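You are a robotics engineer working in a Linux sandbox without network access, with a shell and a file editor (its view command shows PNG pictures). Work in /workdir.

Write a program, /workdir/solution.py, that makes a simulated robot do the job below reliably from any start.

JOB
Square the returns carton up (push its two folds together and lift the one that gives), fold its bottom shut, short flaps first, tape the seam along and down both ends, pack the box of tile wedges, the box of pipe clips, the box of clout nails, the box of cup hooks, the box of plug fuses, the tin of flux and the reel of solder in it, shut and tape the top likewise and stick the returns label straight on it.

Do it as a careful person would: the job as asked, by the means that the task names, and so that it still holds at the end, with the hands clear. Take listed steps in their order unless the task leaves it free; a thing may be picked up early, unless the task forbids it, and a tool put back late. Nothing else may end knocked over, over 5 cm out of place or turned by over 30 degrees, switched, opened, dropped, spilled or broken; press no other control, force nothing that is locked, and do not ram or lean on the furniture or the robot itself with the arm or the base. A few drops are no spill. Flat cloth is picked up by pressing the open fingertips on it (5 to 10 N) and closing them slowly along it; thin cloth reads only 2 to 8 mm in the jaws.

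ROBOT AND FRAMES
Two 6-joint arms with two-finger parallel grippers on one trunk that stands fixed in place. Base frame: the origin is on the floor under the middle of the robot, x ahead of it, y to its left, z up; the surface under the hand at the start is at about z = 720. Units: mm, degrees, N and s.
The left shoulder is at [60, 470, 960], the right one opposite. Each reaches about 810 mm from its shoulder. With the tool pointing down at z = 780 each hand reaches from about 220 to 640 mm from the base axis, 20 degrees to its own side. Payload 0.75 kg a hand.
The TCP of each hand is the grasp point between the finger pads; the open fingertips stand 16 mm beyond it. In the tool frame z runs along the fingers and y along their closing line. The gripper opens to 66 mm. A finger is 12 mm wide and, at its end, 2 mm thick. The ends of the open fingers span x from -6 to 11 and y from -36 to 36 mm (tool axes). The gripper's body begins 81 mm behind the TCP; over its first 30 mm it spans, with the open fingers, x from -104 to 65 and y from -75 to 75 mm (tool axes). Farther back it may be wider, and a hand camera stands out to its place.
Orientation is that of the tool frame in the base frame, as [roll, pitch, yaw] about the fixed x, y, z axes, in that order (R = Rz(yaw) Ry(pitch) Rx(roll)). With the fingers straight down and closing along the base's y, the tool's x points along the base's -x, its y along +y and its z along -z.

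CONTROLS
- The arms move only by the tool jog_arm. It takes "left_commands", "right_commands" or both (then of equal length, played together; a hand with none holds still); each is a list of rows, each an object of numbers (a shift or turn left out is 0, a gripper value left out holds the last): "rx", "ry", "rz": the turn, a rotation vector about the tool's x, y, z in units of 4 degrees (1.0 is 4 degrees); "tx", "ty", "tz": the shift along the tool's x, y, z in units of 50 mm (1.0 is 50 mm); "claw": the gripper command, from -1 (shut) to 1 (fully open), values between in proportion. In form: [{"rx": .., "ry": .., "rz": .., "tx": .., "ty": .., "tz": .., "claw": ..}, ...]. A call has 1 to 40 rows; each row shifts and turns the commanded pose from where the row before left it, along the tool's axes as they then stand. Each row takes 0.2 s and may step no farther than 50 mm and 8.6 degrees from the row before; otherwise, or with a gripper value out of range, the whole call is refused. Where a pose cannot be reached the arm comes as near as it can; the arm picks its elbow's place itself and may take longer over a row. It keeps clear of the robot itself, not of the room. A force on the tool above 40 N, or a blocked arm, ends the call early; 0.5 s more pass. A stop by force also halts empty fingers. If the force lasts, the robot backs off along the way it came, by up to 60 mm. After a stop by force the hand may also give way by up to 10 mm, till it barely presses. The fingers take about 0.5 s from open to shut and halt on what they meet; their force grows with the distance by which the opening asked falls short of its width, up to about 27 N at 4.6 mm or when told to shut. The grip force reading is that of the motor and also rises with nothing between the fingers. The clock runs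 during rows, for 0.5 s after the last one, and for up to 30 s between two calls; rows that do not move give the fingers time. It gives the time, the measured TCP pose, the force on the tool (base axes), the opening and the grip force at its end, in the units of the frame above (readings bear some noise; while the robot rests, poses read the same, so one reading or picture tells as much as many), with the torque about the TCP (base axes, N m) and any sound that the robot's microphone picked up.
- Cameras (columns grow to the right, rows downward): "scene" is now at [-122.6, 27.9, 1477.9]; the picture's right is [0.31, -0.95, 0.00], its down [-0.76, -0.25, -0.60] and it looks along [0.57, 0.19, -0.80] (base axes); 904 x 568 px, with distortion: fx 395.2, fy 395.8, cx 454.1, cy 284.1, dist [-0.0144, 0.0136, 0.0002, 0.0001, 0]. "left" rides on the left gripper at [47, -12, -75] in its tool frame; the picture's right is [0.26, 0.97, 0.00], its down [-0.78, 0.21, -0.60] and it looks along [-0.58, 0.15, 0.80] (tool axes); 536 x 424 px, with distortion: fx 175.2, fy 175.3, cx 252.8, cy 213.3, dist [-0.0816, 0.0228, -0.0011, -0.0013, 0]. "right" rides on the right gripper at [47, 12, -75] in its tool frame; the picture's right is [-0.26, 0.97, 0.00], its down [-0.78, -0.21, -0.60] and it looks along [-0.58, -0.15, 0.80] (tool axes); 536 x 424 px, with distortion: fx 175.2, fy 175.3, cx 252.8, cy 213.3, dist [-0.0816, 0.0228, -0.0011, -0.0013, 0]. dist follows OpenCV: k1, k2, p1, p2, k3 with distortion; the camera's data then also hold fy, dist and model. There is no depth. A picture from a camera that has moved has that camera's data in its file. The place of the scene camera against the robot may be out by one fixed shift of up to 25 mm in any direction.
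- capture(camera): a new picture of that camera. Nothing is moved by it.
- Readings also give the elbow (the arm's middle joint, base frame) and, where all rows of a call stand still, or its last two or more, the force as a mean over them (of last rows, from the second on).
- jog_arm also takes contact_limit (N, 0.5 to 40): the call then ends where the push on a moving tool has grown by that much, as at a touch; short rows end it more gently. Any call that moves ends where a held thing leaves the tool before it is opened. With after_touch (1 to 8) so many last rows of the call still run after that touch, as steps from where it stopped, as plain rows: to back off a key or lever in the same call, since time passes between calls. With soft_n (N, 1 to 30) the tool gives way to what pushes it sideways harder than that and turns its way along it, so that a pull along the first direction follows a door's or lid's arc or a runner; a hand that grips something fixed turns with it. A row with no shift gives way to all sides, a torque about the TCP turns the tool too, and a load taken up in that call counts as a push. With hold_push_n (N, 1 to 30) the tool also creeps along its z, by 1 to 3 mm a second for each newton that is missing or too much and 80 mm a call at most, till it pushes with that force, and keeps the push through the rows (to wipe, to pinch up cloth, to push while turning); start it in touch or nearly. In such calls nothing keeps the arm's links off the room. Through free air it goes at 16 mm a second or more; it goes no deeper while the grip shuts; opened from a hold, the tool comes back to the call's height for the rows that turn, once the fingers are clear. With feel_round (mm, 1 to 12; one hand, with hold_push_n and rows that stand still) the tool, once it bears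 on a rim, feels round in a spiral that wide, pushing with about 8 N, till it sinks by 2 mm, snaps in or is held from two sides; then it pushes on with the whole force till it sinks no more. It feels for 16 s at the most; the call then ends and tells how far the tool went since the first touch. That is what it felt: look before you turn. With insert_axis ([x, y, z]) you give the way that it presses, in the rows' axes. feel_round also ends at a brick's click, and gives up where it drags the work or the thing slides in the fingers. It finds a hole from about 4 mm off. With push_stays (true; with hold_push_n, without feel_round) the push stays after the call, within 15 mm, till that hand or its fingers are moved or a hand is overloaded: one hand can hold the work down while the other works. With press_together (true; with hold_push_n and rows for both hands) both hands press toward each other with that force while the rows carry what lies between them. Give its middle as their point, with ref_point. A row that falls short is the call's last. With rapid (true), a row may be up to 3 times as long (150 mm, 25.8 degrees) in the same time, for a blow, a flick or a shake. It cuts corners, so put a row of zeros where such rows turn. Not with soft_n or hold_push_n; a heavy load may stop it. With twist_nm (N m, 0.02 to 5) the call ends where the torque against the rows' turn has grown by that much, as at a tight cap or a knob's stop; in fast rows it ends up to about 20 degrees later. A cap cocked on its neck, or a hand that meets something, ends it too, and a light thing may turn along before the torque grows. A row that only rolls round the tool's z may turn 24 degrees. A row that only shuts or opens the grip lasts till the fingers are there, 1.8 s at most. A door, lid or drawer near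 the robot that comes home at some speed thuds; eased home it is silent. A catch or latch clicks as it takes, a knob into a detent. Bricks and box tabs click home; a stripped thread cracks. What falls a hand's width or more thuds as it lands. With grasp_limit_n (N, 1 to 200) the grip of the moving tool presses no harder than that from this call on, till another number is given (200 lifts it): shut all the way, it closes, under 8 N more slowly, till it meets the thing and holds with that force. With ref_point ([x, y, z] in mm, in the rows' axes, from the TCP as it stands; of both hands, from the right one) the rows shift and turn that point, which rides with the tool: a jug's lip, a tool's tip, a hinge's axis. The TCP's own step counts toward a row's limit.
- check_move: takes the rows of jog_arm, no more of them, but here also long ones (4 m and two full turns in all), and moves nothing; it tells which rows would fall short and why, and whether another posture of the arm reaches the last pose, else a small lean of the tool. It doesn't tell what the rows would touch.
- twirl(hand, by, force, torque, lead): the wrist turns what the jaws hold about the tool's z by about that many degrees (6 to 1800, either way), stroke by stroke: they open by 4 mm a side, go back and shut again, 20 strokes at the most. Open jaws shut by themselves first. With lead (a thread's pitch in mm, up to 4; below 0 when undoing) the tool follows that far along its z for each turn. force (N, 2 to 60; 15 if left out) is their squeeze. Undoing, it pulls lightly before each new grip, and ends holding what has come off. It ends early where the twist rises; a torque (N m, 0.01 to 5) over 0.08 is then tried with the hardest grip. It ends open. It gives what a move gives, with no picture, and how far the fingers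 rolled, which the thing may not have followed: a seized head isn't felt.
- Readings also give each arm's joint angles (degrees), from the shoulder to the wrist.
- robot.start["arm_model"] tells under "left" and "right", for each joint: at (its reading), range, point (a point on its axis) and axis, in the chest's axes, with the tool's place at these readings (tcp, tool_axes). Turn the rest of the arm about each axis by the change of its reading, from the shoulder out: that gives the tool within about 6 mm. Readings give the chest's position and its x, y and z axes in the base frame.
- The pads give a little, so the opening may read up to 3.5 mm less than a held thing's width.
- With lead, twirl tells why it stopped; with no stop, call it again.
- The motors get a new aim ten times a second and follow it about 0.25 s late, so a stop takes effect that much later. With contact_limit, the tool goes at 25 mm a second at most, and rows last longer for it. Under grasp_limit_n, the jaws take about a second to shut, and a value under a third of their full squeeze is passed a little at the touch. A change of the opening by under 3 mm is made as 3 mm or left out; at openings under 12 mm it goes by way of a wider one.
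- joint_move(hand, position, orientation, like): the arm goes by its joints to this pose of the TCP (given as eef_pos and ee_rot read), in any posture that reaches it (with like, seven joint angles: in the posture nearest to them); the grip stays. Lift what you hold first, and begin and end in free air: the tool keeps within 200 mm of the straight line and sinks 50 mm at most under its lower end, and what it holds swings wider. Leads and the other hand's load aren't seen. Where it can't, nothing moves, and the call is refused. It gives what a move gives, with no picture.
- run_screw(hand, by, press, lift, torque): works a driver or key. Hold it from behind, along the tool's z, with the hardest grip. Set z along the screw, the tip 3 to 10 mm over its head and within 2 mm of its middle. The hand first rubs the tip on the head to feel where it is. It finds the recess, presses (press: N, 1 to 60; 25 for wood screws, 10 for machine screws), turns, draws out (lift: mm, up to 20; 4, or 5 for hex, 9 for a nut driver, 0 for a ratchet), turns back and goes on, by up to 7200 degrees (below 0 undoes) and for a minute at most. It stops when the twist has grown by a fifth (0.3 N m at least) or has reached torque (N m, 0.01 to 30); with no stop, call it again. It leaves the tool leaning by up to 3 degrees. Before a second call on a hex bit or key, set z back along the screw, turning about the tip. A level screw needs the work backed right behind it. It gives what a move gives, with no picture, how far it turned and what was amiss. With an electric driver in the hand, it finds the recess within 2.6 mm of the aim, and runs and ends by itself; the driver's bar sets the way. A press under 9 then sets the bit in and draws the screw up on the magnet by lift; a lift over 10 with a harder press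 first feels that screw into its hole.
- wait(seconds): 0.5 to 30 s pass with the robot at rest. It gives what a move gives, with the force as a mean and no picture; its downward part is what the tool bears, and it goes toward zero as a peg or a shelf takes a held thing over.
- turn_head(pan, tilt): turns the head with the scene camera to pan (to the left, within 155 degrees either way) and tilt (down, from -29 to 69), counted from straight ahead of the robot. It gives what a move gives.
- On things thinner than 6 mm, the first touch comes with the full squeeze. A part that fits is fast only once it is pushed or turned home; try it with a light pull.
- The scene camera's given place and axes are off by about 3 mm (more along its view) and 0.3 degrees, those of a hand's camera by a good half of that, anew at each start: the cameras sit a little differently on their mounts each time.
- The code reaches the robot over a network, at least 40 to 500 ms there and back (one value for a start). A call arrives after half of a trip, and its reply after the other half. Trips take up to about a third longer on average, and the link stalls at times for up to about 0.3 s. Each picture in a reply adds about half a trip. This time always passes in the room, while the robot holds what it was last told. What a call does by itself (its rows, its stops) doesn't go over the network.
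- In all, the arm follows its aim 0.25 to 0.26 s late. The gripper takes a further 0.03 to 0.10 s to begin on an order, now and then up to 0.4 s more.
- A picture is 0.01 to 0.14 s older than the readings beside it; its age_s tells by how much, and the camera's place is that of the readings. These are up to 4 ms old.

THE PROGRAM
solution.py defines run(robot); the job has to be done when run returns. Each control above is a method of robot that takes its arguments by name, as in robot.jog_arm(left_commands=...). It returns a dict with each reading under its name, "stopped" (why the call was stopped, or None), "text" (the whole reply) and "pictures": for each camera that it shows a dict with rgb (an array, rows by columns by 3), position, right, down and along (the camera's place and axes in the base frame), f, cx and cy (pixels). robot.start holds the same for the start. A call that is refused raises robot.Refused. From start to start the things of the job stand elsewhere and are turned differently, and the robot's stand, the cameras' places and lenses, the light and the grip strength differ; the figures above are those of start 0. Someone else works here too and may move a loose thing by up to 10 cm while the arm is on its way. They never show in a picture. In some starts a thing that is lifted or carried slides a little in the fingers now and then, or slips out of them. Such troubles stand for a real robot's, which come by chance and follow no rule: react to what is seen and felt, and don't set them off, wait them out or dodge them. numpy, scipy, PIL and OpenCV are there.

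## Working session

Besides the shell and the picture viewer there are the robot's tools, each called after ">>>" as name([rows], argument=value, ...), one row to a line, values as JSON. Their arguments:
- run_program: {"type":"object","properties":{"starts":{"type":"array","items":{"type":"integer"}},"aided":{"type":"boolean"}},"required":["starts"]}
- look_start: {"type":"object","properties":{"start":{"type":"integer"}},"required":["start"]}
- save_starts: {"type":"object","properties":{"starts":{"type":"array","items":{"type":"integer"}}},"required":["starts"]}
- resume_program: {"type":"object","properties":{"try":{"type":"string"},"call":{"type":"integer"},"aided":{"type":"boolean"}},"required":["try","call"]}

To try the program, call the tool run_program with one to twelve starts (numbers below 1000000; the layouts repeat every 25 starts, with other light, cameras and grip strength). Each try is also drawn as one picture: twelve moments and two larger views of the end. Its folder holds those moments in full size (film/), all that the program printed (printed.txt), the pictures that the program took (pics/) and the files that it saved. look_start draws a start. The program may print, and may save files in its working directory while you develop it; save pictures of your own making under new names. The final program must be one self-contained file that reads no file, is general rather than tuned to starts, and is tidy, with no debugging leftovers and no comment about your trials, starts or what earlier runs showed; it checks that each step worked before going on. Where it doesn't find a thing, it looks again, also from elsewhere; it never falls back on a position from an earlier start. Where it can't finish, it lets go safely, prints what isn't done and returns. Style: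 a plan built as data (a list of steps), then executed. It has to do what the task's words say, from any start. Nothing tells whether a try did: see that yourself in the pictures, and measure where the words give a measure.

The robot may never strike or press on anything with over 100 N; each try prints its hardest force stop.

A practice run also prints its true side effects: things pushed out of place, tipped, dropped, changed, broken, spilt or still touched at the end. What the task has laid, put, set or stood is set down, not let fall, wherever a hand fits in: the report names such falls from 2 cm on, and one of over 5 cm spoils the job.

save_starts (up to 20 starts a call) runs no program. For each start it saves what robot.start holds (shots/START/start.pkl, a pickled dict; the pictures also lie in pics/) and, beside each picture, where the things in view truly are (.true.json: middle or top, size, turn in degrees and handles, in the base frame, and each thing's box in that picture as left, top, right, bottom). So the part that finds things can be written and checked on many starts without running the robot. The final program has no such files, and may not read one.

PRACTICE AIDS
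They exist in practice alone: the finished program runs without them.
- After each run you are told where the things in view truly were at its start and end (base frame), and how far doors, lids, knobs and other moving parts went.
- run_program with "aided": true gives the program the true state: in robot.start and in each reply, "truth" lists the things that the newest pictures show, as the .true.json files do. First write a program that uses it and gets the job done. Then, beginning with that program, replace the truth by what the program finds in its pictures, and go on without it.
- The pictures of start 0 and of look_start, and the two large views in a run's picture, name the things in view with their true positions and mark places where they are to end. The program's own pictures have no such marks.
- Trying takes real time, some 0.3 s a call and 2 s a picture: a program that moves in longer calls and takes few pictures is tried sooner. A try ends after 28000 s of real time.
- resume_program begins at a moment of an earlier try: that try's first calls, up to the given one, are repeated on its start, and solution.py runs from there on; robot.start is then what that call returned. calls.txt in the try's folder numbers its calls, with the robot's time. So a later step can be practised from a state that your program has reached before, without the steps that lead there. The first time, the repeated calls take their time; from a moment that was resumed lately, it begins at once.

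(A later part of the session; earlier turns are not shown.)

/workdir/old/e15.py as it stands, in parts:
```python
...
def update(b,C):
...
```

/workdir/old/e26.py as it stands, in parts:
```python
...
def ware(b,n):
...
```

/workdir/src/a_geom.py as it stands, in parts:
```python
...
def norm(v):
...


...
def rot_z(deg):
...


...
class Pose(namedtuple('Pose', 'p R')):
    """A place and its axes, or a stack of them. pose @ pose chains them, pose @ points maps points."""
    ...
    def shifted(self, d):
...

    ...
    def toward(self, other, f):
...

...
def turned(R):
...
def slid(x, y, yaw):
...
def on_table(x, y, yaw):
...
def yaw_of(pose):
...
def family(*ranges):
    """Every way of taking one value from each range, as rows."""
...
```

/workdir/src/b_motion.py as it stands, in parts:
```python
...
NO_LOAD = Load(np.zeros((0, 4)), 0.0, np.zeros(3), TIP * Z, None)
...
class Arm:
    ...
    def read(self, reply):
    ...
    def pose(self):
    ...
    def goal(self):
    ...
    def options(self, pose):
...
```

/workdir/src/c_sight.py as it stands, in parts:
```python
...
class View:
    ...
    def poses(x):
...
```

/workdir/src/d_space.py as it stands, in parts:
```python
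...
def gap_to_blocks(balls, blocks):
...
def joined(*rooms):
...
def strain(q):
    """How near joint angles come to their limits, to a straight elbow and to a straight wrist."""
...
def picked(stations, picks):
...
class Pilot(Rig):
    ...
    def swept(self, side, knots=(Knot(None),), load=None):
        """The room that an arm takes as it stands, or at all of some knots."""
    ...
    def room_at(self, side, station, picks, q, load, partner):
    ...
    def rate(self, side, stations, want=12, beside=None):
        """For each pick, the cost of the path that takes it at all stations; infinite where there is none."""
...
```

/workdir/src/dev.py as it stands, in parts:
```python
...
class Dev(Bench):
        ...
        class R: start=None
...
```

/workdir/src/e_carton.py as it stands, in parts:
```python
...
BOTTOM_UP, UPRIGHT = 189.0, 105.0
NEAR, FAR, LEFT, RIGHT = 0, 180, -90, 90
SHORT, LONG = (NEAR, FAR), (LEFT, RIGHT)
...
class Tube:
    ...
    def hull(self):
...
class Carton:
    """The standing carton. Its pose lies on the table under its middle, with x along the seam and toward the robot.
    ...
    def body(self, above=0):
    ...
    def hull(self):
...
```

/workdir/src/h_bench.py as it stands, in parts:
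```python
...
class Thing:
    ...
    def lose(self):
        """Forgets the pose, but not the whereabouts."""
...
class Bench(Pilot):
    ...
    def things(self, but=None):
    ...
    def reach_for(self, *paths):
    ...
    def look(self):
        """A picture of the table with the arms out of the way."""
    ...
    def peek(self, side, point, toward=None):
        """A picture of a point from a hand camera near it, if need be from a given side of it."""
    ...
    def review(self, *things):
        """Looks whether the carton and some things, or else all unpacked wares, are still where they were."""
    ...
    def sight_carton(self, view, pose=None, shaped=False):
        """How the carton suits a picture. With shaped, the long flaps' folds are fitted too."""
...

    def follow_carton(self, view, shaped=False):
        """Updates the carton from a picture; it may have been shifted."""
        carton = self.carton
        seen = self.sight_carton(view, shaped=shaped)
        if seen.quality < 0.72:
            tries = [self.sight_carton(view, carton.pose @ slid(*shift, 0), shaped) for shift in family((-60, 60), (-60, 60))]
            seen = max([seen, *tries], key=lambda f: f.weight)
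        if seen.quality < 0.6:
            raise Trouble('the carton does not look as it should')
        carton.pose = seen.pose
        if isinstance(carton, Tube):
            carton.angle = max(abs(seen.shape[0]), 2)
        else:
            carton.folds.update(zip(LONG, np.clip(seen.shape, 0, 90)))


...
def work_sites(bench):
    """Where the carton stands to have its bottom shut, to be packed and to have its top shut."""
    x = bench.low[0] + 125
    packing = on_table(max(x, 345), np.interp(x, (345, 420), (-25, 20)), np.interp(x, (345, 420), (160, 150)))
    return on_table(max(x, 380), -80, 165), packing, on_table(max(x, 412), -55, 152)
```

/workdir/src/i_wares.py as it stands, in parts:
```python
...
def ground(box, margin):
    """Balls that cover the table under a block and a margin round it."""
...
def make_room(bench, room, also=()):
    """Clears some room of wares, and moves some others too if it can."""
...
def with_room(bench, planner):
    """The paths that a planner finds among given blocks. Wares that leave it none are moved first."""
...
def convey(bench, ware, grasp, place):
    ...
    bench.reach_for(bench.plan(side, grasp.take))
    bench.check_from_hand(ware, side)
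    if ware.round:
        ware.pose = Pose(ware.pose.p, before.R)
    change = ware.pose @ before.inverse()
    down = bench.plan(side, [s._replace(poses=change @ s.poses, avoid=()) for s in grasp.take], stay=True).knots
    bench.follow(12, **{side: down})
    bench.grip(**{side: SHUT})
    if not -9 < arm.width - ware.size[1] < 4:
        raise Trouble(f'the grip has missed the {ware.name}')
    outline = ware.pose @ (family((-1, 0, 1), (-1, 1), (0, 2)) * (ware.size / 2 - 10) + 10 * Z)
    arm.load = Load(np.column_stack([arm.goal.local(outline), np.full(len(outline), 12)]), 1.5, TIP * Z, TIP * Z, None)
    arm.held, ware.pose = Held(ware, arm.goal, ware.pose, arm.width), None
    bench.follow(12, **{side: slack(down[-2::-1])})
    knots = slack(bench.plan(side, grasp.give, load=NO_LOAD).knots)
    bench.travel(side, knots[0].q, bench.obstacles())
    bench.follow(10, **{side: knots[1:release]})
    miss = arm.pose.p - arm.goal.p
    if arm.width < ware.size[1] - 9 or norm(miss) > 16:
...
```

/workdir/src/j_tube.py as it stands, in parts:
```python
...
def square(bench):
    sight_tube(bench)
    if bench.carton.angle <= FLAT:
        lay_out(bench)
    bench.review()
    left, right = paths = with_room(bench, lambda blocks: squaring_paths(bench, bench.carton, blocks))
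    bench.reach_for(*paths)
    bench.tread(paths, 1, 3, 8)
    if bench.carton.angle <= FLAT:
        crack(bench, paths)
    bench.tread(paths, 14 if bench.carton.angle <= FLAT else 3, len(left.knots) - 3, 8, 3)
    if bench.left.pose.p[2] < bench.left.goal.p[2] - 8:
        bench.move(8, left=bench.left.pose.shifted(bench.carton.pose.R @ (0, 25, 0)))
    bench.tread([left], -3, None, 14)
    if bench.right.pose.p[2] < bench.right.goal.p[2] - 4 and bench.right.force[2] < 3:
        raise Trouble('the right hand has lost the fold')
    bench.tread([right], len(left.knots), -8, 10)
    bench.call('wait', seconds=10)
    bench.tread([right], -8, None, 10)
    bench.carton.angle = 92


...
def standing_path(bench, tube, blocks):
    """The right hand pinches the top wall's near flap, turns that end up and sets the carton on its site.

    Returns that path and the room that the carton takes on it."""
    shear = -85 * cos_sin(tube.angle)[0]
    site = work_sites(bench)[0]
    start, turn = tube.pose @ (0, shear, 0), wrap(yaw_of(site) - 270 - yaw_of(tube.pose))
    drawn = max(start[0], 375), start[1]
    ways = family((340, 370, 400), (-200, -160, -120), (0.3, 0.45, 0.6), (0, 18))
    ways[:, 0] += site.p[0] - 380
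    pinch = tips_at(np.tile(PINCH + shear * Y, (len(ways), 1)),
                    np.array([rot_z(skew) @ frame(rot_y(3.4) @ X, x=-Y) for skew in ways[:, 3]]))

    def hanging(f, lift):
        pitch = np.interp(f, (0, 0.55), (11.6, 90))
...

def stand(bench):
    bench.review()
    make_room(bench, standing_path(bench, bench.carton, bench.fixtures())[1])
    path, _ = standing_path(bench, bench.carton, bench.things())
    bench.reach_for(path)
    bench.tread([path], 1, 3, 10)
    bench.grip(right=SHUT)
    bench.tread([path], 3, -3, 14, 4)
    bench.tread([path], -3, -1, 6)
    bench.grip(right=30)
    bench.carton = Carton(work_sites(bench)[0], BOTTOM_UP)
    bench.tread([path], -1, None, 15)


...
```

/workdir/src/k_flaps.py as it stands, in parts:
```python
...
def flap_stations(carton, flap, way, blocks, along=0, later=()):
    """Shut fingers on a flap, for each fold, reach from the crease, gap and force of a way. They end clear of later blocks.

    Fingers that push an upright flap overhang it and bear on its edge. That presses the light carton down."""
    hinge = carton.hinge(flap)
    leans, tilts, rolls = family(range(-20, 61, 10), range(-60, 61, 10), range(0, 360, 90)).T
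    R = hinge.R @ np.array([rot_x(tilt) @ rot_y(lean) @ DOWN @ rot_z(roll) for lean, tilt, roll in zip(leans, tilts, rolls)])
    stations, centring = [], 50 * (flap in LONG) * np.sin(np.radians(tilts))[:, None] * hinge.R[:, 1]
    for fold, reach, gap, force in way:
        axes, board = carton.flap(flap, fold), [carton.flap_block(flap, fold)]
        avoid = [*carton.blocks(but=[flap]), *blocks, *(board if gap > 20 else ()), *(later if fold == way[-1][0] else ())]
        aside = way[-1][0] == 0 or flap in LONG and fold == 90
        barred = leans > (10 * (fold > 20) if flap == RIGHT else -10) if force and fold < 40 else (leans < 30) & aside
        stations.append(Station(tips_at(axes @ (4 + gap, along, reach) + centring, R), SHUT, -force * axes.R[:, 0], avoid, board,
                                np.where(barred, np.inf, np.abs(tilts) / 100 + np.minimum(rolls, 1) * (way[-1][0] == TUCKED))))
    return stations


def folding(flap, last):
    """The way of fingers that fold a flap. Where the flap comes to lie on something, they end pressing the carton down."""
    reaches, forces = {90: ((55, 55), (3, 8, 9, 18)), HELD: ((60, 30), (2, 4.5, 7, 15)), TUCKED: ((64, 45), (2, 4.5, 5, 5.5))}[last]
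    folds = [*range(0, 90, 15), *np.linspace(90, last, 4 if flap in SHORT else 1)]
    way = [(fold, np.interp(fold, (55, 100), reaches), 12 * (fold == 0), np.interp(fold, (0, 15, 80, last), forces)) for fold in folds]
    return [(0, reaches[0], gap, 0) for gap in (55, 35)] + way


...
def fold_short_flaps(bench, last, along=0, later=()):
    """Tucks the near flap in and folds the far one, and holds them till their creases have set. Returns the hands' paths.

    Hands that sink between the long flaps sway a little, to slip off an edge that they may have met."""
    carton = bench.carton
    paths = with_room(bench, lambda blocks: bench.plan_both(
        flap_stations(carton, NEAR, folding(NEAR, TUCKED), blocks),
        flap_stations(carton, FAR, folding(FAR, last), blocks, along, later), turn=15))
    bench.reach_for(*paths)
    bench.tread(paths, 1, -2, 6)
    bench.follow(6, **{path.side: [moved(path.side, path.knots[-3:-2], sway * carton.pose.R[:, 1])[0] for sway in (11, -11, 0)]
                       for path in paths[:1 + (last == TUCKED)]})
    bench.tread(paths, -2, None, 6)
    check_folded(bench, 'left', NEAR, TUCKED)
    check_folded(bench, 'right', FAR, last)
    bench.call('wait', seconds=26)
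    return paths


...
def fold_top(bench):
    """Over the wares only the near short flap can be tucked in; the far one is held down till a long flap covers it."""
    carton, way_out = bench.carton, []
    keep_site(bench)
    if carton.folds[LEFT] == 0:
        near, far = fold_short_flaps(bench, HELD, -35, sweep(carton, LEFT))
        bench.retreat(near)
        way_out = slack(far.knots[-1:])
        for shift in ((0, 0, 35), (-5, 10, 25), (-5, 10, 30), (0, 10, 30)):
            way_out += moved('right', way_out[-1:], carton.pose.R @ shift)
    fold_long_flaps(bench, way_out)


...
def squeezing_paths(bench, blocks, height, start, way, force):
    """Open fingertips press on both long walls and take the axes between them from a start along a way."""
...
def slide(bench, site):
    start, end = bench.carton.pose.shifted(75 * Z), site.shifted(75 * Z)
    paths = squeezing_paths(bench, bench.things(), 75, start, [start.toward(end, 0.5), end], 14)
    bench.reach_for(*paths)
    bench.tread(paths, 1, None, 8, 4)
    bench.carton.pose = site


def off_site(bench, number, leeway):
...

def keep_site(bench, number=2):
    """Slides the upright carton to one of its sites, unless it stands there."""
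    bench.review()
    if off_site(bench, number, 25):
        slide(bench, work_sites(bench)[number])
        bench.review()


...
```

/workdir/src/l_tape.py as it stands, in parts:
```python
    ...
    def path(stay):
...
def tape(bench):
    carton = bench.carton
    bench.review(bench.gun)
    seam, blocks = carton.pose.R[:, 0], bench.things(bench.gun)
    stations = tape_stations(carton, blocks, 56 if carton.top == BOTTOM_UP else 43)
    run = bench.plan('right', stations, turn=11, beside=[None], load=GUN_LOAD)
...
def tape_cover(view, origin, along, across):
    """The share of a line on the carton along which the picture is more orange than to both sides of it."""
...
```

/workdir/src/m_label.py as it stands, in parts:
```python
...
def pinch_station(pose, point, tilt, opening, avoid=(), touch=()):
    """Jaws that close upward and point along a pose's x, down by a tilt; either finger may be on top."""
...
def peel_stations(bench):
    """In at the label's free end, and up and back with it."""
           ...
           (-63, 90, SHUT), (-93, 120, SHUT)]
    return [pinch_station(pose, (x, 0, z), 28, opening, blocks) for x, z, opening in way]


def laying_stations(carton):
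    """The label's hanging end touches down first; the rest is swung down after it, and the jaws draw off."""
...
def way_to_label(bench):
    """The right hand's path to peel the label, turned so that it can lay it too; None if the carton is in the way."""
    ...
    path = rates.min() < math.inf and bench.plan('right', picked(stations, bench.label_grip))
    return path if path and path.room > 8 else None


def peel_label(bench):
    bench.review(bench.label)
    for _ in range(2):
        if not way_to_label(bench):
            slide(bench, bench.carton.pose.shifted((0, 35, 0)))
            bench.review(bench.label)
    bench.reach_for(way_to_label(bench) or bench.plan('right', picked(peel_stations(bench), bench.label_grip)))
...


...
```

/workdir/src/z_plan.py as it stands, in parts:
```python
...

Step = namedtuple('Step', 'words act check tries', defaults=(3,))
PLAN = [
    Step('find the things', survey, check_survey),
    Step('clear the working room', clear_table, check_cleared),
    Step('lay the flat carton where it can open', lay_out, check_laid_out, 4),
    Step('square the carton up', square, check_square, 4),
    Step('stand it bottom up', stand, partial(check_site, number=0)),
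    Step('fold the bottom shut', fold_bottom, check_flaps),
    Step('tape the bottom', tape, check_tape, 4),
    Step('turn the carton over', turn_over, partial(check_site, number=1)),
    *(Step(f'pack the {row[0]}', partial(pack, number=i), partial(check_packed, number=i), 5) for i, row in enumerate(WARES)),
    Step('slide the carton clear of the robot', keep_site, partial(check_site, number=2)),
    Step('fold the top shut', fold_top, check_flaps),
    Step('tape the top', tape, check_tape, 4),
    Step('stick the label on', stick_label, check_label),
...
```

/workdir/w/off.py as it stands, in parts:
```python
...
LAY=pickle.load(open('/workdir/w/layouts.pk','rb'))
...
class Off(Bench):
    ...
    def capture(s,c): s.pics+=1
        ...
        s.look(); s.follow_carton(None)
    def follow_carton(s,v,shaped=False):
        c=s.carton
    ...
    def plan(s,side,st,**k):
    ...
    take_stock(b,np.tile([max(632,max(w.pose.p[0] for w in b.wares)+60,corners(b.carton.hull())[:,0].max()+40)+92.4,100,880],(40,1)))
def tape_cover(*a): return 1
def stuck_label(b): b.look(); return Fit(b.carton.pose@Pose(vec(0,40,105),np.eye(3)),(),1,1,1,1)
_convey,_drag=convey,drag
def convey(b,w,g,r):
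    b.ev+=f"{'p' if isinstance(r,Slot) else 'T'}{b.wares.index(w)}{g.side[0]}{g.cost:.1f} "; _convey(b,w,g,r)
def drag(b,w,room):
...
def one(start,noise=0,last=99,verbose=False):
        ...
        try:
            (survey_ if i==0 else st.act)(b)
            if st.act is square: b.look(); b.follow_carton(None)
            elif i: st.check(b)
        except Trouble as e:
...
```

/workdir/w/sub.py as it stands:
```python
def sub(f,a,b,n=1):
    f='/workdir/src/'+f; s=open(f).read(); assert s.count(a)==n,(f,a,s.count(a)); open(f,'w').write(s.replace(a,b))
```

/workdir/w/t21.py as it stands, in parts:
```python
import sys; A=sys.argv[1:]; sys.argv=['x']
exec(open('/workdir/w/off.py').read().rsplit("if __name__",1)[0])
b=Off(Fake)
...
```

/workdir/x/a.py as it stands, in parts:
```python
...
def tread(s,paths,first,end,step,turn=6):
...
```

```bash
cd /workdir; export OMP_NUM_THREADS=1 OPENBLAS_NUM_THREADS=1; python3 - <<'E'
exec(open('/workdir/w/sub.py').read())
sub('h_bench.py',"return on_table(max(x, 380), -80, 165), packing,","return on_table(max(x, 389), -62, 163), packing,")
sub('h_bench.py',"""    def follow_carton(self, view, shaped=False):
        \"\"\"Updates the carton from a picture; it may have been shifted.\"\"\"
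        carton = self.carton
        seen = self.sight_carton(view, shaped=shaped)
        if seen.quality < 0.72:
            tries = [self.sight_carton(view, carton.pose @ slid(*shift, 0), shaped) for shift in family((-60, 60), (-60, 60))]
""","""    def follow_carton(self, view):
        \"\"\"Updates the carton from a picture; it may have been shifted.\"\"\"
        carton = self.carton
        seen = self.sight_carton(view)
        if seen.quality < 0.72 or norm(seen.pose.p - carton.pose.p) > 20:
            tries = [self.sight_carton(view, carton.pose @ slid(*shift, 0)) for shift in family((-60, 60), (-60, 60))]
""")
sub('h_bench.py',"""            carton.angle = max(abs(seen.shape[0]), 2)
        else:
            carton.folds.update(zip(LONG, np.clip(seen.shape, 0, 90)))
""","""            carton.angle = max(abs(seen.shape[0]), 2)
""")
sub('j_tube.py',"""    site = work_sites(bench)[0]
    start, turn""","""    site = work_sites(bench)[0].shifted(-9 * X)
    start, turn""")
sub('j_tube.py',"""def stand(bench):
    bench.review()
""","""def stand(bench):
    if isinstance(bench.carton, Carton):
        return keep_site(bench, 0)
    bench.review()
""")
sub('k_flaps.py',"""    bench.review()
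    make_room(bench, ground(Carton(site, UPRIGHT).body(), 15))
""","""    if carton.top == UPRIGHT:
        return keep_site(bench, 1)
    bench.review()
    make_room(bench, ground(Carton(site, UPRIGHT).body(), 15))
""")
sub('k_flaps.py',"""    start, end = bench.carton.pose.shifted(75 * Z), site.shifted(75 * Z)
    paths = squeezing_paths(bench, bench.things(), 75, start, [start.toward(end, 0.5), end], 14)
    bench.reach_for(*paths)
    bench.tread(paths, 1, None, 8, 4)
    bench.carton.pose = site
""","""    \"\"\"Slides the carton between both hands. While it is bottom up and empty, a firm squeeze would skew it.\"\"\"
    carton = bench.carton
    height, force = (75, 14) if carton.top == UPRIGHT else (120, 4)
    make_room(bench, joined(*(ground(Carton(carton.pose.toward(site, f), UPRIGHT).body(), 5) for f in (0.5, 1))))
    start, end = carton.pose.shifted(height * Z), site.shifted(height * Z)
    paths = with_room(bench, lambda blocks: squeezing_paths(bench, blocks, height, start, [start.toward(end, 0.5), end], force))
    bench.reach_for(*paths)
    bench.tread(paths, 1, None, 8, 4)
    carton.pose = site
""")
sub('k_flaps.py',"""def keep_site(bench, number=2):
    \"\"\"Slides the upright carton to one of its sites, unless it stands there.\"\"\"
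    bench.review()
    if off_site(bench, number, 25):
        slide(bench, work_sites(bench)[number])
        bench.review()
""","""def keep_site(bench, number, *things):
    \"\"\"Looks at the table, and slides the carton to one of its sites unless it stands there.\"\"\"
    bench.review(*things)
    if off_site(bench, number, 27):
        slide(bench, work_sites(bench)[number])
        bench.review(*things)
""")
sub('k_flaps.py',"""    carton = bench.carton
    bench.review()
    if carton.folds[NEAR] == 0:""","""    carton = bench.carton
    keep_site(bench, 0)
    if carton.folds[NEAR] == 0:""")
sub('k_flaps.py',"""    keep_site(bench)
    if carton.folds[LEFT] == 0:""","""    keep_site(bench, 2)
    if carton.folds[LEFT] == 0:""")
sub('l_tape.py',"""    bench.review(bench.gun)
    seam, blocks""","""    keep_site(bench, 0 if carton.top == BOTTOM_UP else 2, bench.gun)
    seam, blocks""")
sub('i_wares.py',"""    bench.review()
    for _ in range(5):
        packing""","""    keep_site(bench, 1)
    for _ in range(5):
        packing""")
sub('i_wares.py',"""    if not -9 < arm.width - ware.size[1] < 4:
        raise""","""    if not -9 < arm.width - ware.size[1] < 4:
        ware.lose()
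        raise""")
sub('z_plan.py',"defaults=(3,))","defaults=(5,))")
sub('z_plan.py',"Step('find the things', survey, check_survey)","Step('find the things', survey, check_survey, 3)")
sub('z_plan.py',"clear_table, check_cleared)","clear_table, check_cleared, 10)")
sub('z_plan.py',"lay_out, check_laid_out, 4)","lay_out, check_laid_out)")
sub('z_plan.py',"square, check_square, 4)","square, check_square)")
sub('z_plan.py',"    Step('tape the bottom', tape, check_tape, 4)","    Step('tape the bottom', tape, check_tape)")
sub('z_plan.py',"    Step('tape the top', tape, check_tape, 4)","    Step('tape the top', tape, check_tape)")
sub('z_plan.py',"number=i), 5) for","number=i), 8) for")
sub('z_plan.py',"robot', keep_site, partial","robot', partial(keep_site, number=2), partial")
E
sed -i 's/def follow_carton(s,v,shaped=False)/def follow_carton(s,v)/' w/off.py
python3 - <<'E'
p='/workdir/w/off.py'; s=open(p).read()
s=s.replace("def tape_cover(*a): return 1","""def tape_cover(*a): return 1
def sight_tube(b):
    b.look(); b.follow_carton(None)
    if b.carton.angle>8: b.peek('left', b.carton.pose @ (0, 150, 60), b.carton.pose.R[:, 1])
def feel_table(b,p): pass""")
s=s.replace("if st.act is square: b.look(); b.follow_carton(None)\n            elif i:","if i:")
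open(p,'w').write(s)
E
time python3 w/off.py "range(25)" 5
```

```text
0 T4l3.7 K(30,3,-11) p0l3.1 p1l3.4 p2l2.3 p3l2.8 p4l2.5 p5l2.0 p6l2.6 !17:2.5  | 816s 63pics cpu11
1 T2r3.1 T5l1.9 K(4,76,0) !3:2.5 p0l4.3 p1l4.1 p2r2.1 p3l2.4 p4l3.1 p5l2.1 p6l2.4  | 790s 63pics cpu12
2 T4l1.8 K(-3,14,12) !3:3.0 p0l2.7 p1l4.4 p2l2.4 p3l2.8 p4l2.5 p5l2.0 p6l2.4 !17:2.7  | 772s 61pics cpu10
3 T0l2.1 T1l1.9 T5r3.5 K(14,42,-10) !3:2.6 p0l2.6 p1l3.3 p2l2.1 p3l2.8 p4l3.0 p5r2.0 p6l2.6 !17:2.5  | 858s 67pics cpu13
4 T0l1.7 T1l2.7 T2l2.2 T4l4.4 K(-19,10,-2) p0l2.4 p1l3.0 p2l2.0 p3l2.6 p4l2.5 p5l2.1 p6l2.5  | 818s 67pics cpu13
5 T1l2.1 T4l2.2 !3:2.7 D0 p0l3.5 p1l3.1 p2l2.3 p3l2.6 p4l2.5 p5l2.0 p6l2.6 !17:2.7  | 780s 64pics cpu11
6 T5l1.6 K(13,-1,-6) p0l4.7 p1l3.6 p2l2.1 p3l2.5 p4l2.8 p5l1.9 p6l2.4 !17:2.6  | 764s 61pics cpu11
7 T1l1.9 T4r3.4 !3:2.7 p0l3.0 p1l3.1 p2l2.5 p3l3.6 p4r3.0 p5l3.3 p6l2.3  | 768s 63pics cpu10
8 T5l2.3 T6r2.5 !3:2.8 p0l3.0 p1l3.4 p2l2.4 p3l2.8 p4r3.1 p5l2.1 p6r2.1 FAIL[16 fold the top shut: the right hand finds no room at [ 348. -101.  885.]] | 586s 51pics cpu9
9 K(0,4,4) p0l3.0 p1l4.2 p2l2.7 p3l2.7 p4l2.9 p5l2.8 p6l2.3 !17:2.6  | 753s 59pics cpu9
11 p0l3.1 p1l4.1 p2l3.9 p3l2.6 p4l3.0 p5l2.0 p6l2.5 !17:2.5  | 735s 59pics cpu9
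10 T1l2.0 T6r2.3 p0l3.2 p1l2.9 p2l2.3 p3l2.5 T4l3.2 p4l2.5 p5l2.1 p6r2.0 !17:2.8  | 788s 65pics cpu11
12 T1l1.9 T3l1.9 p0l3.2 p1l3.0 p2l2.2 p3l2.2 D4 p4l3.1 p5l2.1 p6l2.6 FAIL[16 fold the top shut: the right hand finds no room at [ 347. -100.  885.]] | 592s 52pics cpu8
13 T0l1.8 !3:3.4 p0l2.5 p1l3.3 p2l2.9 p3l2.9 p4l2.9 p5l2.1 p6r3.3 !17:2.8  | 759s 61pics cpu9
14 T2l1.8 K(16,3,-2) p0l3.3 p1l5.2 p2l2.0 p3l2.5 p4l2.6 p5l1.9 p6l5.0  | 785s 62pics cpu10
15 T1l2.6 T4l2.4 K(1,-3,-1) !3:3.0 p0l3.0 p1l2.7 p2l2.1 p3l2.6 p4l2.9 p5l2.7 p6r3.5 !17:2.7  | 786s 63pics cpu10
16 T0l1.9 D4 !3:3.4 p0l2.4 p1l3.1 p2l2.4 p3l2.4 p4l2.9 p5l2.2 p6l2.6 !17:2.6  | 799s 64pics cpu9
17 T2l2.0 p0l2.9 p1l3.3 p2l2.0 p3l2.9 p4l3.6 p5l2.2 p6l3.1 !17:2.6  | 750s 61pics cpu9
18 T5l3.4 !3:3.2 p0l2.8 p1l3.7 p2l2.0 p3l2.3 p4l2.9 p5l2.0 p6l2.2  | 787s 63pics cpu9
19 T1l4.7 T3l2.2 T4l2.2 K(71,70,-16) p0l2.7 p1l2.8 p2l2.2 p3l2.5 p4l2.7 p5l2.1 p6l3.1 !17:2.8  | 859s 67pics cpu13
20 K(12,-1,-1) p0l3.0 p1l3.3 p2l2.0 p3l2.6 p4l3.0 p5l2.2 p6l2.9 FAIL[16 fold the top shut: the right hand finds no room at [351. -97. 885.]] | 571s 47pics cpu7
22 T1l2.0 p0l4.5 p1l3.3 p2l2.0 p3l2.9 p4l2.9 p5l2.0 p6l2.7 FAIL[16 fold the top shut: the right hand finds no room at [352. -99. 885.]] | 567s 49pics cpu8
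21 T6l1.7 K(32,42,-9) p0l2.9 p1l3.8 p2l2.6 p3l2.8 p4l3.4 p5l2.2 p6l2.4 !17:2.7  | 812s 63pics cpu10
23 T2l1.5 K(-4,50,0) p0l3.1 p1l4.1 p2l1.8 p3l2.7 p4l3.0 p5l2.0 p6l5.0 !17:2.8  | 811s 63pics cpu10
24 T0l3.8 T1l3.1 D2 T2r3.8 K(-33,75,12) p0l2.6 p1l3.4 p2r2.0 p3l2.7 p4l4.2 p5l2.4 p6l2.4 !17:2.8 FAIL[18 stick the label on: the right hand cannot reach [314.  25. 847.]] | 845s 63pics cpu13
real	2m10.342s
user	4m5.486s
sys	0m7.688s
```

```bash
cd /workdir; export OMP_NUM_THREADS=1 OPENBLAS_NUM_THREADS=1; cat > w/t43.py <<'E'
import sys; sys.argv=sys.argv[:1]
exec(open('/workdir/w/off.py').read().split("if __name__=='__main__':\n    starts")[0])
b=one(20,5,16)
c=b.carton; print(c.pose.p.round(),yaw_of(c.pose),c.folds,b.left.goal.p.round(),b.left.aim.round(),b.left.goal.R.round(2))
way=folding(RIGHT,90)
st=flap_stations(c,RIGHT,way,b.things(),0,())
for w,s in zip(way,st):
    q=b.right.options(s.poses).reshape(-1,6); own=(strain(q).reshape(2,-1)+s.cost).ravel(); live=np.flatnonzero(own<np.inf)
    n=len(s.poses.p); picks=np.unique(live%n)
    r=b.room_at('right',s,picks,q[picks],NO_LOAD,b.swept('left'))
    r2=b.room_at('right',s,picks,q[picks],NO_LOAD,None)
    print(np.round(w,1),s.poses.p[0].round(),len(live),(r>0).sum(),(r2>0).sum(),r.max().round(),r2.max().round())
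E
python3 w/t43.py
```

```text
20 K(12,-1,-1) p0l3.0 p1l3.3 p2l2.0 p3l2.6 p4l3.0 p5l2.2 p6l2.9 FAIL[16 fold the top shut: the right hand finds no room at [351. -97. 885.]] | 571s 47pics cpu8
[411. -49. 720.] 151.77479761470497 {0: 90, 180: 90, -90: 53, 90: 0.0} [430. -14. 841.] [ 43.  56.  47.  31.  72. -83.] [[ 0.41  0.88 -0.24]
 [ 0.76 -0.47 -0.44]
 [-0.5  -0.   -0.87]]
[ 0 55 55  0] [ 318. -158.  886.] 846 427 432 56.0 56.0
[ 0 55 35  0] [ 327. -141.  886.] 846 381 393 36.0 36.0
[ 0. 55. 12.  3.] [ 338. -120.  886.] 258 31 84 22.0 57.0
[15. 55.  0.  8.] [351. -97. 885.] 250 0 94 -2.0 55.0
[30.  55.   0.   8.2] [357. -85. 880.] 340 6 142 2.0 54.0
[45.  55.   0.   8.5] [363. -75. 872.] 824 248 402 48.0 51.0
[60.  55.   0.   8.7] [367. -66. 861.] 818 226 390 40.0 46.0
[75.  55.   0.   8.9] [370. -60. 849.] 804 211 375 33.0 39.0
[90. 55.  0. 18.] [372. -58. 835.] 384 117 124 25.0 31.0
```

```bash
cd /workdir; export OMP_NUM_THREADS=1 OPENBLAS_NUM_THREADS=1; python3 - <<'E'
exec(open('/workdir/w/sub.py').read())
sub('k_flaps.py',"""        barred = leans > (10 * (fold > 20) if flap == RIGHT else -10) if force and fold < 40 else (leans < 30) & aside
""","""        steepest = 10 * (fold > 20) if flap == RIGHT else -10
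        barred = leans > steepest if force and fold < 40 else (leans < (40 if flap == LEFT else 30)) & aside
""")
sub('k_flaps.py',"""*np.linspace(90, last, 4 if flap in SHORT else 1)]""","""*(np.linspace(90, last, 4) if flap in SHORT else (82, 90))]""")
sub('k_flaps.py',"(0, 15, 80, last), forces)","(0, 15, 82, last), forces)")
E
cat > w/t44.py <<'E'
import sys; sys.argv=sys.argv[:1]
exec(open('/workdir/w/off.py').read().split("if __name__=='__main__':\n    starts")[0])
print([(s,np.round(LAY[s]['label'])) for s in range(25)])
b=one(24,5,17)
c=b.carton; now=on_table(412,-55,152); print(c.pose.p.round(),yaw_of(c.pose))
for yaw in (0,-10,10):
  for x in (-30,-15,0,15,30):
    o=[]
    for y in range(-15,91,15):
        c.pose=Pose(now.p+(x,y,0),rot_z(yaw)@now.R)
        st=peel_stations(b); r1=b.rate('right',st); r2=b.rate('right',laying_stations(c)); k=(r1+r2).argmin()
        try: room=b.plan('right',picked(st,[k])).room
        except Trouble: room=-1
        o.append('%3.1f %3.1f %3.0f'%(min(r1[k],9.9),min(r2[k],9.9),room))
    print(yaw,x,' | '.join(o))
E
python3 w/t44.py
```

```text
[(0, array([ 708., -230.,   -9.])), (1, array([ 676., -369.,  -27.])), (2, array([ 713., -268.,   29.])), (3, array([ 716., -377.,   -3.])), (4, array([ 677., -321.,   35.])), (5, array([ 695., -368.,   -8.])), (6, array([ 640., -264.,    7.])), (7, array([ 615., -395.,    0.])), (8, array([ 670., -415.,    8.])), (9, array([ 714., -248.,   10.])), (10, array([ 668., -308.,   -3.])), (11, array([ 615., -295.,    0.])), (12, array([ 693., -279.,   35.])), (13, array([ 621., -388.,   -1.])), (14, array([ 632., -312.,  -16.])), (15, array([ 666., -359.,   15.])), (16, array([ 688., -267.,   -9.])), (17, array([ 654., -297.,    5.])), (18, array([ 665., -245.,    0.])), (19, array([ 583., -363.,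    3.])), (20, array([ 712., -249.,    3.])), (21, array([ 711., -259.,   13.])), (22, array([ 615., -295.,    0.])), (23, array([ 638., -261.,    1.])), (24, array([ 548., -317.,   32.]))]
24 T0l3.8 T1l3.1 D2 T2r3.8 K(-33,75,12) p0l2.6 p1l3.4 p2r2.0 p3l2.7 p4l4.2 p5l2.4 p6l2.4 !17:2.8  | 789s 59pics cpu13
[412. -53. 720.] 150.515415940043
0 -30 1.5 9.9   4 | 1.5 9.9   4 | 1.5 9.9   4 | 1.5 9.9   4 | 1.5 9.9   4 | 1.5 9.9   4 | 1.5 9.9   4 | 1.5 9.9   4
0 -15 1.4 0.8   4 | 1.4 0.8   4 | 1.4 0.8   4 | 1.4 0.8   4 | 1.4 0.8   4 | 1.4 0.9   4 | 1.4 1.2   4 | 1.5 9.9   4
0 0 1.4 0.6   4 | 1.4 0.6   4 | 1.4 0.6   4 | 1.4 0.6   4 | 1.4 0.6   4 | 1.4 0.7   4 | 1.4 1.1   4 | 1.5 9.9   4
0 15 1.4 0.6   4 | 1.4 0.6   4 | 1.4 0.6   4 | 1.4 0.6   4 | 1.4 0.6   4 | 1.4 0.8   4 | 1.4 1.2   4 | 1.5 9.9   4
0 30 1.4 0.6   4 | 1.4 0.6   4 | 1.4 0.6   4 | 1.4 0.6   4 | 1.4 0.6   4 | 1.4 0.9   4 | 1.5 9.9   4 | 1.5 9.9   4
-10 -30 1.5 9.9   4 | 1.5 9.9   4 | 1.5 9.9   4 | 1.5 9.9   4 | 1.5 9.9   4 | 1.5 9.9   4 | 1.5 9.9   4 | 1.5 9.9   4
-10 -15 1.4 0.6   4 | 1.4 0.7   4 | 1.4 0.7   4 | 1.4 1.0   4 | 1.5 9.9   4 | 1.5 9.9   4 | 1.5 9.9   4 | 1.5 9.9   4
-10 0 1.4 0.6   4 | 1.4 0.7   4 | 1.4 0.8   4 | 1.4 1.1   4 | 1.5 9.9   4 | 1.5 9.9   4 | 1.5 9.9   4 | 1.5 9.9   4
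-10 15 1.4 0.6   4 | 1.4 0.7   4 | 1.4 0.8   4 | 1.4 1.2   4 | 1.5 9.9   4 | 1.5 9.9   4 | 1.5 9.9   4 | 1.5 9.9   4
-10 30 1.4 0.6   4 | 1.4 0.7   4 | 1.4 0.9   4 | 1.5 9.9   4 | 1.5 9.9   4 | 1.5 9.9   4 | 1.5 9.9   4 | 1.5 9.9   4
10 -30 1.5 9.9   4 | 1.5 9.9   4 | 1.5 9.9   4 | 1.5 9.9   4 | 1.5 9.9   4 | 1.5 9.9   4 | 1.5 9.9   4 | 1.5 9.9   4
10 -15 1.5 9.9   4 | 1.5 9.9   4 | 1.5 9.9   4 | 1.5 9.9   4 | 1.5 9.9   4 | 1.5 9.9   4 | 1.5 9.9   4 | 1.5 9.9   4
10 0 1.4 0.6   4 | 1.4 0.6   4 | 1.4 0.6   4 | 1.4 0.6   4 | 1.4 0.6   4 | 1.4 0.6   4 | 1.4 0.6   4 | 1.4 0.6   4
10 15 1.4 0.6   4 | 1.4 0.6   4 | 1.4 0.6   4 | 1.4 0.6   4 | 1.4 0.6   4 | 1.4 0.6   4 | 1.4 0.6   4 | 1.4 0.6   4
10 30 1.4 0.6   4 | 1.4 0.6   4 | 1.4 0.6   4 | 1.4 0.6   4 | 1.4 0.6   4 | 1.4 0.6   4 | 1.4 0.6   4 | 1.4 0.6   4
```

```bash
cd /workdir; export OMP_NUM_THREADS=1 OPENBLAS_NUM_THREADS=1; python3 - <<'E'
exec(open('/workdir/w/sub.py').read())
sub('m_label.py',"return [pinch_station(pose, (x, 0, z), 28, opening, blocks)","return [pinch_station(pose, (x, 0, z), 30, opening, blocks)")
sub('m_label.py',"""    return path if path and path.room > 8 else None
""","""    return path if path and gap_to_blocks(bench.swept('right', path.knots), [bench.carton.hull()]) > 8 else None
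""")
sub('m_label.py',"""    for _ in range(2):
        if not way_to_label(bench):
            slide(bench, bench.carton.pose.shifted((0, 35, 0)))
""","""    for _ in range(2):
        if not way_to_label(bench):
            slide(bench, bench.carton.pose.shifted((0, 30, 0)) @ turned(rot_z(5)))
""")
E
cat >> src/dev.py <<'E'
_felt=felt
def felt(b,k,a):
    b.capture('right'); return _felt(b,k,a)
_take=take_gun
def take_gun(b):
    _take(b); b.capture('right')
E
time python3 w/off.py "range(25)" 6 | awk '{o=$1; for(i=2;i<=NF;i++) if($i!~/^p[0-9]/) o=o" "$i; print o}'
```

```text
0 T4l3.7 K(26,-5,-10) | 793s 62pics cpu11
1 T2r3.1 T5l1.9 K(3,69,0) !3:2.5 | 792s 63pics cpu12
2 T4l1.8 K(-1,20,13) !3:3.0 !17:2.6 | 777s 61pics cpu10
3 T0l2.1 T1l1.9 T5r3.5 K(11,42,-12) !3:2.6 !17:2.8 | 815s 65pics cpu12
4 T0l1.7 T1l2.7 T2l2.2 T4l4.4 FAIL[2 lay the flat carton where it can open: the flat carton does not lie where it can be opened] | 97s 12pics cpu4
5 T1l2.1 T4l2.2 !3:2.7 D0 !17:2.6 | 780s 64pics cpu11
6 T5l1.6 K(17,3,-8) !17:2.6 | 763s 61pics cpu12
7 T1l1.9 T4r3.4 !3:2.7 !17:2.8 | 769s 63pics cpu11
8 T5l2.3 T6r2.5 !3:2.8 !17:2.6 | 767s 63pics cpu13
9 K(2,-4,4) !17:2.6 | 754s 59pics cpu9
10 T1l2.0 T6r2.3 T4l3.2 !17:2.8 | 789s 65pics cpu12
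11 !17:2.8 | 738s 59pics cpu9
12 T1l1.9 T3l1.9 D4 !17:2.6 | 772s 64pics cpu10
13 T0l1.8 !3:3.4 | 763s 61pics cpu10
14 T2l1.8 K(10,-4,-1) T6l3.9 | 780s 63pics cpu11
15 T1l2.6 T4l2.4 K(6,-1,-3) !3:3.0 !17:2.7 | 786s 63pics cpu10
16 T0l1.9 D4 !3:3.4 | 752s 62pics cpu9
17 T2l2.0 | 745s 61pics cpu9
18 T5l3.4 !3:3.2 !17:2.8 | 744s 61pics cpu9
19 T1l4.7 T3l2.2 T4l2.2 K(70,74,-14) !17:2.5 | 813s 65pics cpu13
20 K(20,0,0) !17:2.5 | 749s 59pics cpu9
21 T6l1.7 K(30,44,-7) !17:2.8 | 770s 61pics cpu10
22 T1l2.0 !17:2.8 | 744s 61pics cpu9
23 T2l1.5 K(-5,50,2) !17:2.5 | 771s 61pics cpu10
24 T0l3.8 T1l3.1 D2 T2r3.8 K(-35,69,10) !17:2.8 | 843s 66pics cpu13
real	2m14.038s
user	4m11.531s
sys	0m8.271s
```

```bash
cd /workdir; w/b.sh 20 0
```

```text
(no output)
```

>>> run_program(starts=[126,128,135,136,137,138,140,141,142,143,144,145], aided=true)

```text
start 126: the program ran to its end; ended at 1331 s after 412 calls; force stops 0; side effects: none; picture: runs/095_start126/film.png
truly, at the start (base frame, mm): returns carton middle [350.0, -133.0, 722.0], turned -90.0 degrees; box of tile wedges middle [618.0, 193.0, 738.0], turned 79.0 degrees; returns carton inside top [305.0, -133.0, 808.0], turned -90.0 degrees; box of pipe clips middle [267.0, 169.0, 737.0], turned 97.0 degrees; box of clout nails middle [582.0, -34.0, 736.0], turned 42.0 degrees; box of cup hooks middle [373.0, 196.0, 734.0], turned 40.0 degrees; box of plug fuses middle [477.0, 251.0, 731.0], turned -128.0 degrees; tin of flux middle [318.0, 57.0, 737.0], turned 131.0 degrees; reel of solder middle [390.0, 280.0, 734.0], turned -3.0 degrees; returns label middle [676.0, -369.0, 795.0], turned -117.0 degrees; returns carton left wall middle [349.0, -98.0, 729.0], turned to 2.0 degrees (shut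 90.0, open 0.0); returns carton left bottom flap middle [260.0, -98.0, 729.0], turned to 0.0 degrees (shut 90.0, open 0.0); returns carton front bottom flap middle [256.0, -133.0, 722.0], turned to 0.0 degrees (shut 90.0, open 0.0); returns carton left top flap middle [439.0, -97.0, 729.0], turned to 0.0 degrees (shut 90.0, open 0.0); returns carton front top flap middle [443.0, -132.0, 722.0], turned to 0.0 degrees (shut 90.0, open 0.0); returns carton back wall middle [351.0, -303.0, 732.0], turned to 178.0 degrees (shut 90.0, open 0.0)
truly, at the end (base frame, mm): returns carton middle [446.0, 24.0, 772.0], turned -27.0 degrees; reel of solder middle [428.0, -27.0, 771.0], turned 4.0 degrees; returns label middle [392.0, -92.0, 825.0], turned -117.0 degrees; red tape gun middle [407.0, -498.0, 749.0], turned 22.0 degrees; returns carton back wall middle [373.0, -133.0, 772.0], turned to 92.3 degrees (shut 90.0, open 0.0)
truly, parts that move: returns carton left wall turns from 90 (shut) to 0 (open) degrees: 2 at the start, 2 to 135 on the way, 87.7 at the end; returns carton left bottom flap turns from 90 (shut) to 0 (open) degrees: 0 at the start, 0 to 148.8 on the way, 89.7 at the end; returns carton front bottom flap turns from 90 (shut) to 0 (open) degrees: 0 at the start, -1.5 to 90.3 on the way, 90 at the end; returns carton left top flap turns from 90 (shut) to 0 (open) degrees: 0 at the start, 0 to 150.2 on the way, 91.5 at the end; returns carton front top flap turns from 90 (shut) to 0 (open) degrees: 0 at the start, 0 to 90.3 on the way, 90.2 at the end; returns carton back wall turns from 90 (shut) to 0 (open) degrees: 178 at the start, 45 to 178 on the way, 92.3 at the end; returns carton back bottom flap turns from 90 (shut) to 0 (open) degrees: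 0 at the start, -2.6 to 90.3 on the way, 90 at the end; returns carton back top flap turns from 90 (shut) to 0 (open) degrees: 0 at the start, -0.8 to 90.3 on the way, 90.1 at the end
clear the working room: the grip has missed the tin of flux
done

start 128: the program ran to its end; ended at 1521 s after 450 calls; force stops 0; side effects: none; picture: runs/095_start128/film.png
truly, at the start (base frame, mm): returns carton middle [363.0, -121.0, 722.0], turned -68.0 degrees; box of tile wedges middle [449.0, 102.0, 738.0], turned -177.0 degrees; returns carton inside top [321.0, -137.0, 808.0], turned -68.0 degrees; box of pipe clips middle [293.0, 108.0, 737.0], turned -24.0 degrees; box of clout nails middle [421.0, 309.0, 736.0], turned 18.0 degrees; box of cup hooks middle [321.0, 268.0, 734.0], turned -118.0 degrees; box of plug fuses middle [561.0, 236.0, 731.0], turned -153.0 degrees; tin of flux middle [541.0, -3.0, 737.0], turned -17.0 degrees; reel of solder middle [554.0, 100.0, 734.0], turned -3.0 degrees; returns label middle [716.0, -377.0, 795.0], turned -93.0 degrees; returns carton back wall middle [426.0, -278.0, 732.0], turned to 178.0 degrees (shut 90.0, open 0.0); returns carton left top flap middle [433.0, -54.0, 729.0], turned to 0.0 degrees (shut 90.0, open 0.0); returns carton back bottom flap middle [339.0, -313.0, 732.0], turned to 0.0 degrees (shut 90.0, open 0.0); returns carton back top flap middle [513.0, -243.0, 732.0], turned to 0.0 degrees (shut 90.0, open 0.0); returns carton left wall middle [350.0, -88.0, 729.0], turned to 2.0 degrees (shut 90.0, open 0.0); returns carton front top flap middle [450.0, -85.0, 722.0], turned to 0.0 degrees (shut 90.0, open 0.0)
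truly, at the end (base frame, mm): returns carton middle [444.0, 26.0, 772.0], turned -27.0 degrees; reel of solder middle [427.0, -23.0, 771.0], turned 10.0 degrees; returns label middle [389.0, -90.0, 825.0], turned -117.0 degrees; red tape gun middle [466.0, -486.0, 749.0], turned 18.0 degrees; returns carton back wall middle [371.0, -132.0, 772.0], turned to 92.2 degrees (shut 90.0, open 0.0); returns carton back top flap middle [390.0, -93.0, 823.0], turned to 90.1 degrees (shut 90.0, open 0.0)
truly, parts that move: returns carton back wall turns from 90 (shut) to 0 (open) degrees: 178 at the start, 45.2 to 178 on the way, 92.2 at the end; returns carton left top flap turns from 90 (shut) to 0 (open) degrees: 0 at the start, 0 to 143.6 on the way, 90 at the end; returns carton back bottom flap turns from 90 (shut) to 0 (open) degrees: 0 at the start, -3.6 to 90.3 on the way, 90 at the end; returns carton back top flap turns from 90 (shut) to 0 (open) degrees: 0 at the start, -0.7 to 90.3 on the way, 90.1 at the end; returns carton left wall turns from 90 (shut) to 0 (open) degrees: 2 at the start, 2 to 134.8 on the way, 87.8 at the end; returns carton front top flap turns from 90 (shut) to 0 (open) degrees: 0 at the start, -0.1 to 90.3 on the way, 90.2 at the end; returns carton front bottom flap turns from 90 (shut) to 0 (open) degrees: 0 at the start, -1.5 to 90.3 on the way, 90.1 at the end; returns carton left bottom flap turns from 90 (shut) to 0 (open) degrees: 0 at the start, 0 to 147.2 on the way, 89.7 at the end
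clear the working room: the grip has missed the box of pipe clips
pack the box of clout nails: stopped in row 6 (left hand): the held thing left the tool; the commanded pose is now the measured one
pack the box of clout nails: the box of clout nails has not got to its place
slide the carton clear of the robot: the carton does not stand where it should
done

start 135: the program ran to its end; ended at 967 s after 335 calls; force stops 0; side effects: none; picture: runs/095_start135/film.png
truly, at the start (base frame, mm): returns carton middle [338.0, -8.0, 722.0], turned -86.0 degrees; box of tile wedges middle [307.0, 243.0, 738.0], turned -95.0 degrees; returns carton inside top [294.0, -11.0, 808.0], turned -86.0 degrees; box of pipe clips middle [432.0, 203.0, 737.0], turned 48.0 degrees; box of clout nails middle [536.0, 195.0, 736.0], turned -7.0 degrees; box of cup hooks middle [483.0, 312.0, 734.0], turned 109.0 degrees; box of plug fuses middle [530.0, 86.0, 731.0], turned -154.0 degrees; tin of flux middle [564.0, 305.0, 737.0], turned -2.0 degrees; reel of solder middle [528.0, -105.0, 734.0], turned -30.0 degrees; returns label middle [668.0, -308.0, 795.0], turned -93.0 degrees; returns carton back wall middle [349.0, -177.0, 732.0], turned to 178.0 degrees (shut 90.0, open 0.0); returns carton left wall middle [336.0, 27.0, 729.0], turned to 2.0 degrees (shut 90.0, open 0.0); returns carton left top flap middle [426.0, 33.0, 729.0], turned to 0.0 degrees (shut 90.0, open 0.0); returns carton back bottom flap middle [256.0, -183.0, 732.0], turned to 0.0 degrees (shut 90.0, open 0.0); returns carton back top flap middle [443.0, -171.0, 732.0], turned to 0.0 degrees (shut 90.0, open 0.0); returns carton front bottom flap middle [245.0, -14.0, 722.0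], turned to 0.0 degrees (shut 90.0, open 0.0)
truly, at the end (base frame, mm): returns carton middle [379.0, 57.0, 772.0], turned -27.0 degrees; box of tile wedges middle [383.0, -89.0, 745.0], turned 154.0 degrees; returns carton inside top [340.0, -20.0, 728.0], turned -27.0 degrees; box of pipe clips middle [419.0, -15.0, 744.0], turned -25.0 degrees; box of clout nails middle [317.0, -53.0, 741.0], turned -27.0 degrees; box of cup hooks middle [351.0, 17.0, 739.0], turned 157.0 degrees; box of plug fuses middle [380.0, -77.0, 774.0], turned 158.0 degrees; tin of flux middle [324.0, -65.0, 774.0], turned -19.0 degrees; reel of solder middle [357.0, 8.0, 767.0], turned -87.0 degrees; returns label middle [668.0, -308.0, 795.0], turned -93.0 degrees; red tape gun middle [431.0, -492.0, 749.0], turned 15.0 degrees; returns carton back top flap middle [306.0, -100.0, 866.0], turned to 0.8 degrees (shut 90.0, open 0.0)
truly, parts that move: returns carton back wall turns from 90 (shut) to 0 (open) degrees: 178 at the start, 45 to 178 on the way, 92.3 at the end; returns carton left wall turns from 90 (shut) to 0 (open) degrees: 2 at the start, 2 to 135 on the way, 87.7 at the end; returns carton left top flap turns from 90 (shut) to 0 (open) degrees: 0 at the start, 0 to 0 on the way, 0 at the end; returns carton back bottom flap turns from 90 (shut) to 0 (open) degrees: 0 at the start, -4.3 to 90.3 on the way, 90 at the end; returns carton back top flap turns from 90 (shut) to 0 (open) degrees: 0 at the start, -1.2 to 2 on the way, 0.8 at the end; returns carton front bottom flap turns from 90 (shut) to 0 (open) degrees: 0 at the start, -1.5 to 90.3 on the way, 90 at the end; returns carton left bottom flap turns from 90 (shut) to 0 (open) degrees: 0 at the start, 0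 to 144.8 on the way, 89.7 at the end; returns carton front top flap turns from 90 (shut) to 0 (open) degrees: 0 at the start, 0 to 0.8 on the way, 0.6 at the end
slide the carton clear of the robot: the carton does not stand where it should
slide the carton clear of the robot: the carton does not stand where it should
slide the carton clear of the robot: the carton does not stand where it should
slide the carton clear of the robot: the carton does not stand where it should
slide the carton clear of the robot: the carton does not stand where it should
FAILED at 15

start 136: the program ran to its end; ended at 1129 s after 368 calls; force stops 0; side effects: none; picture: runs/095_start136/film.png
truly, at the start (base frame, mm): returns carton middle [390.0, 25.0, 722.0], turned -90.0 degrees; box of tile wedges middle [380.0, 254.0, 738.0], turned 63.0 degrees; returns carton inside top [345.0, 25.0, 808.0], turned -90.0 degrees; box of pipe clips middle [248.0, 321.0, 737.0], turned -22.0 degrees; box of clout nails middle [630.0, 210.0, 736.0], turned -164.0 degrees; box of cup hooks middle [412.0, 352.0, 734.0], turned 86.0 degrees; box of plug fuses middle [451.0, 235.0, 731.0], turned -90.0 degrees; tin of flux middle [520.0, 316.0, 737.0], turned 109.0 degrees; reel of solder middle [331.0, 413.0, 734.0], turned -147.0 degrees; returns label middle [615.0, -295.0, 795.0], turned -90.0 degrees; returns carton left wall middle [390.0, 60.0, 729.0], turned to 2.0 degrees (shut 90.0, open 0.0); returns carton front bottom flap middle [296.0, 25.0, 722.0], turned to 0.0 degrees (shut 90.0, open 0.0); returns carton left bottom flap middle [300.0, 60.0, 729.0], turned to 0.0 degrees (shut 90.0, open 0.0); returns carton back wall middle [390.0, -145.0, 732.0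], turned to 178.0 degrees (shut 90.0, open 0.0); returns carton back bottom flap middle [296.0, -145.0, 732.0], turned to 0.0 degrees (shut 90.0, open 0.0); returns carton front top flap middle [484.0, 25.0, 722.0], turned to 0.0 degrees (shut 90.0, open 0.0)
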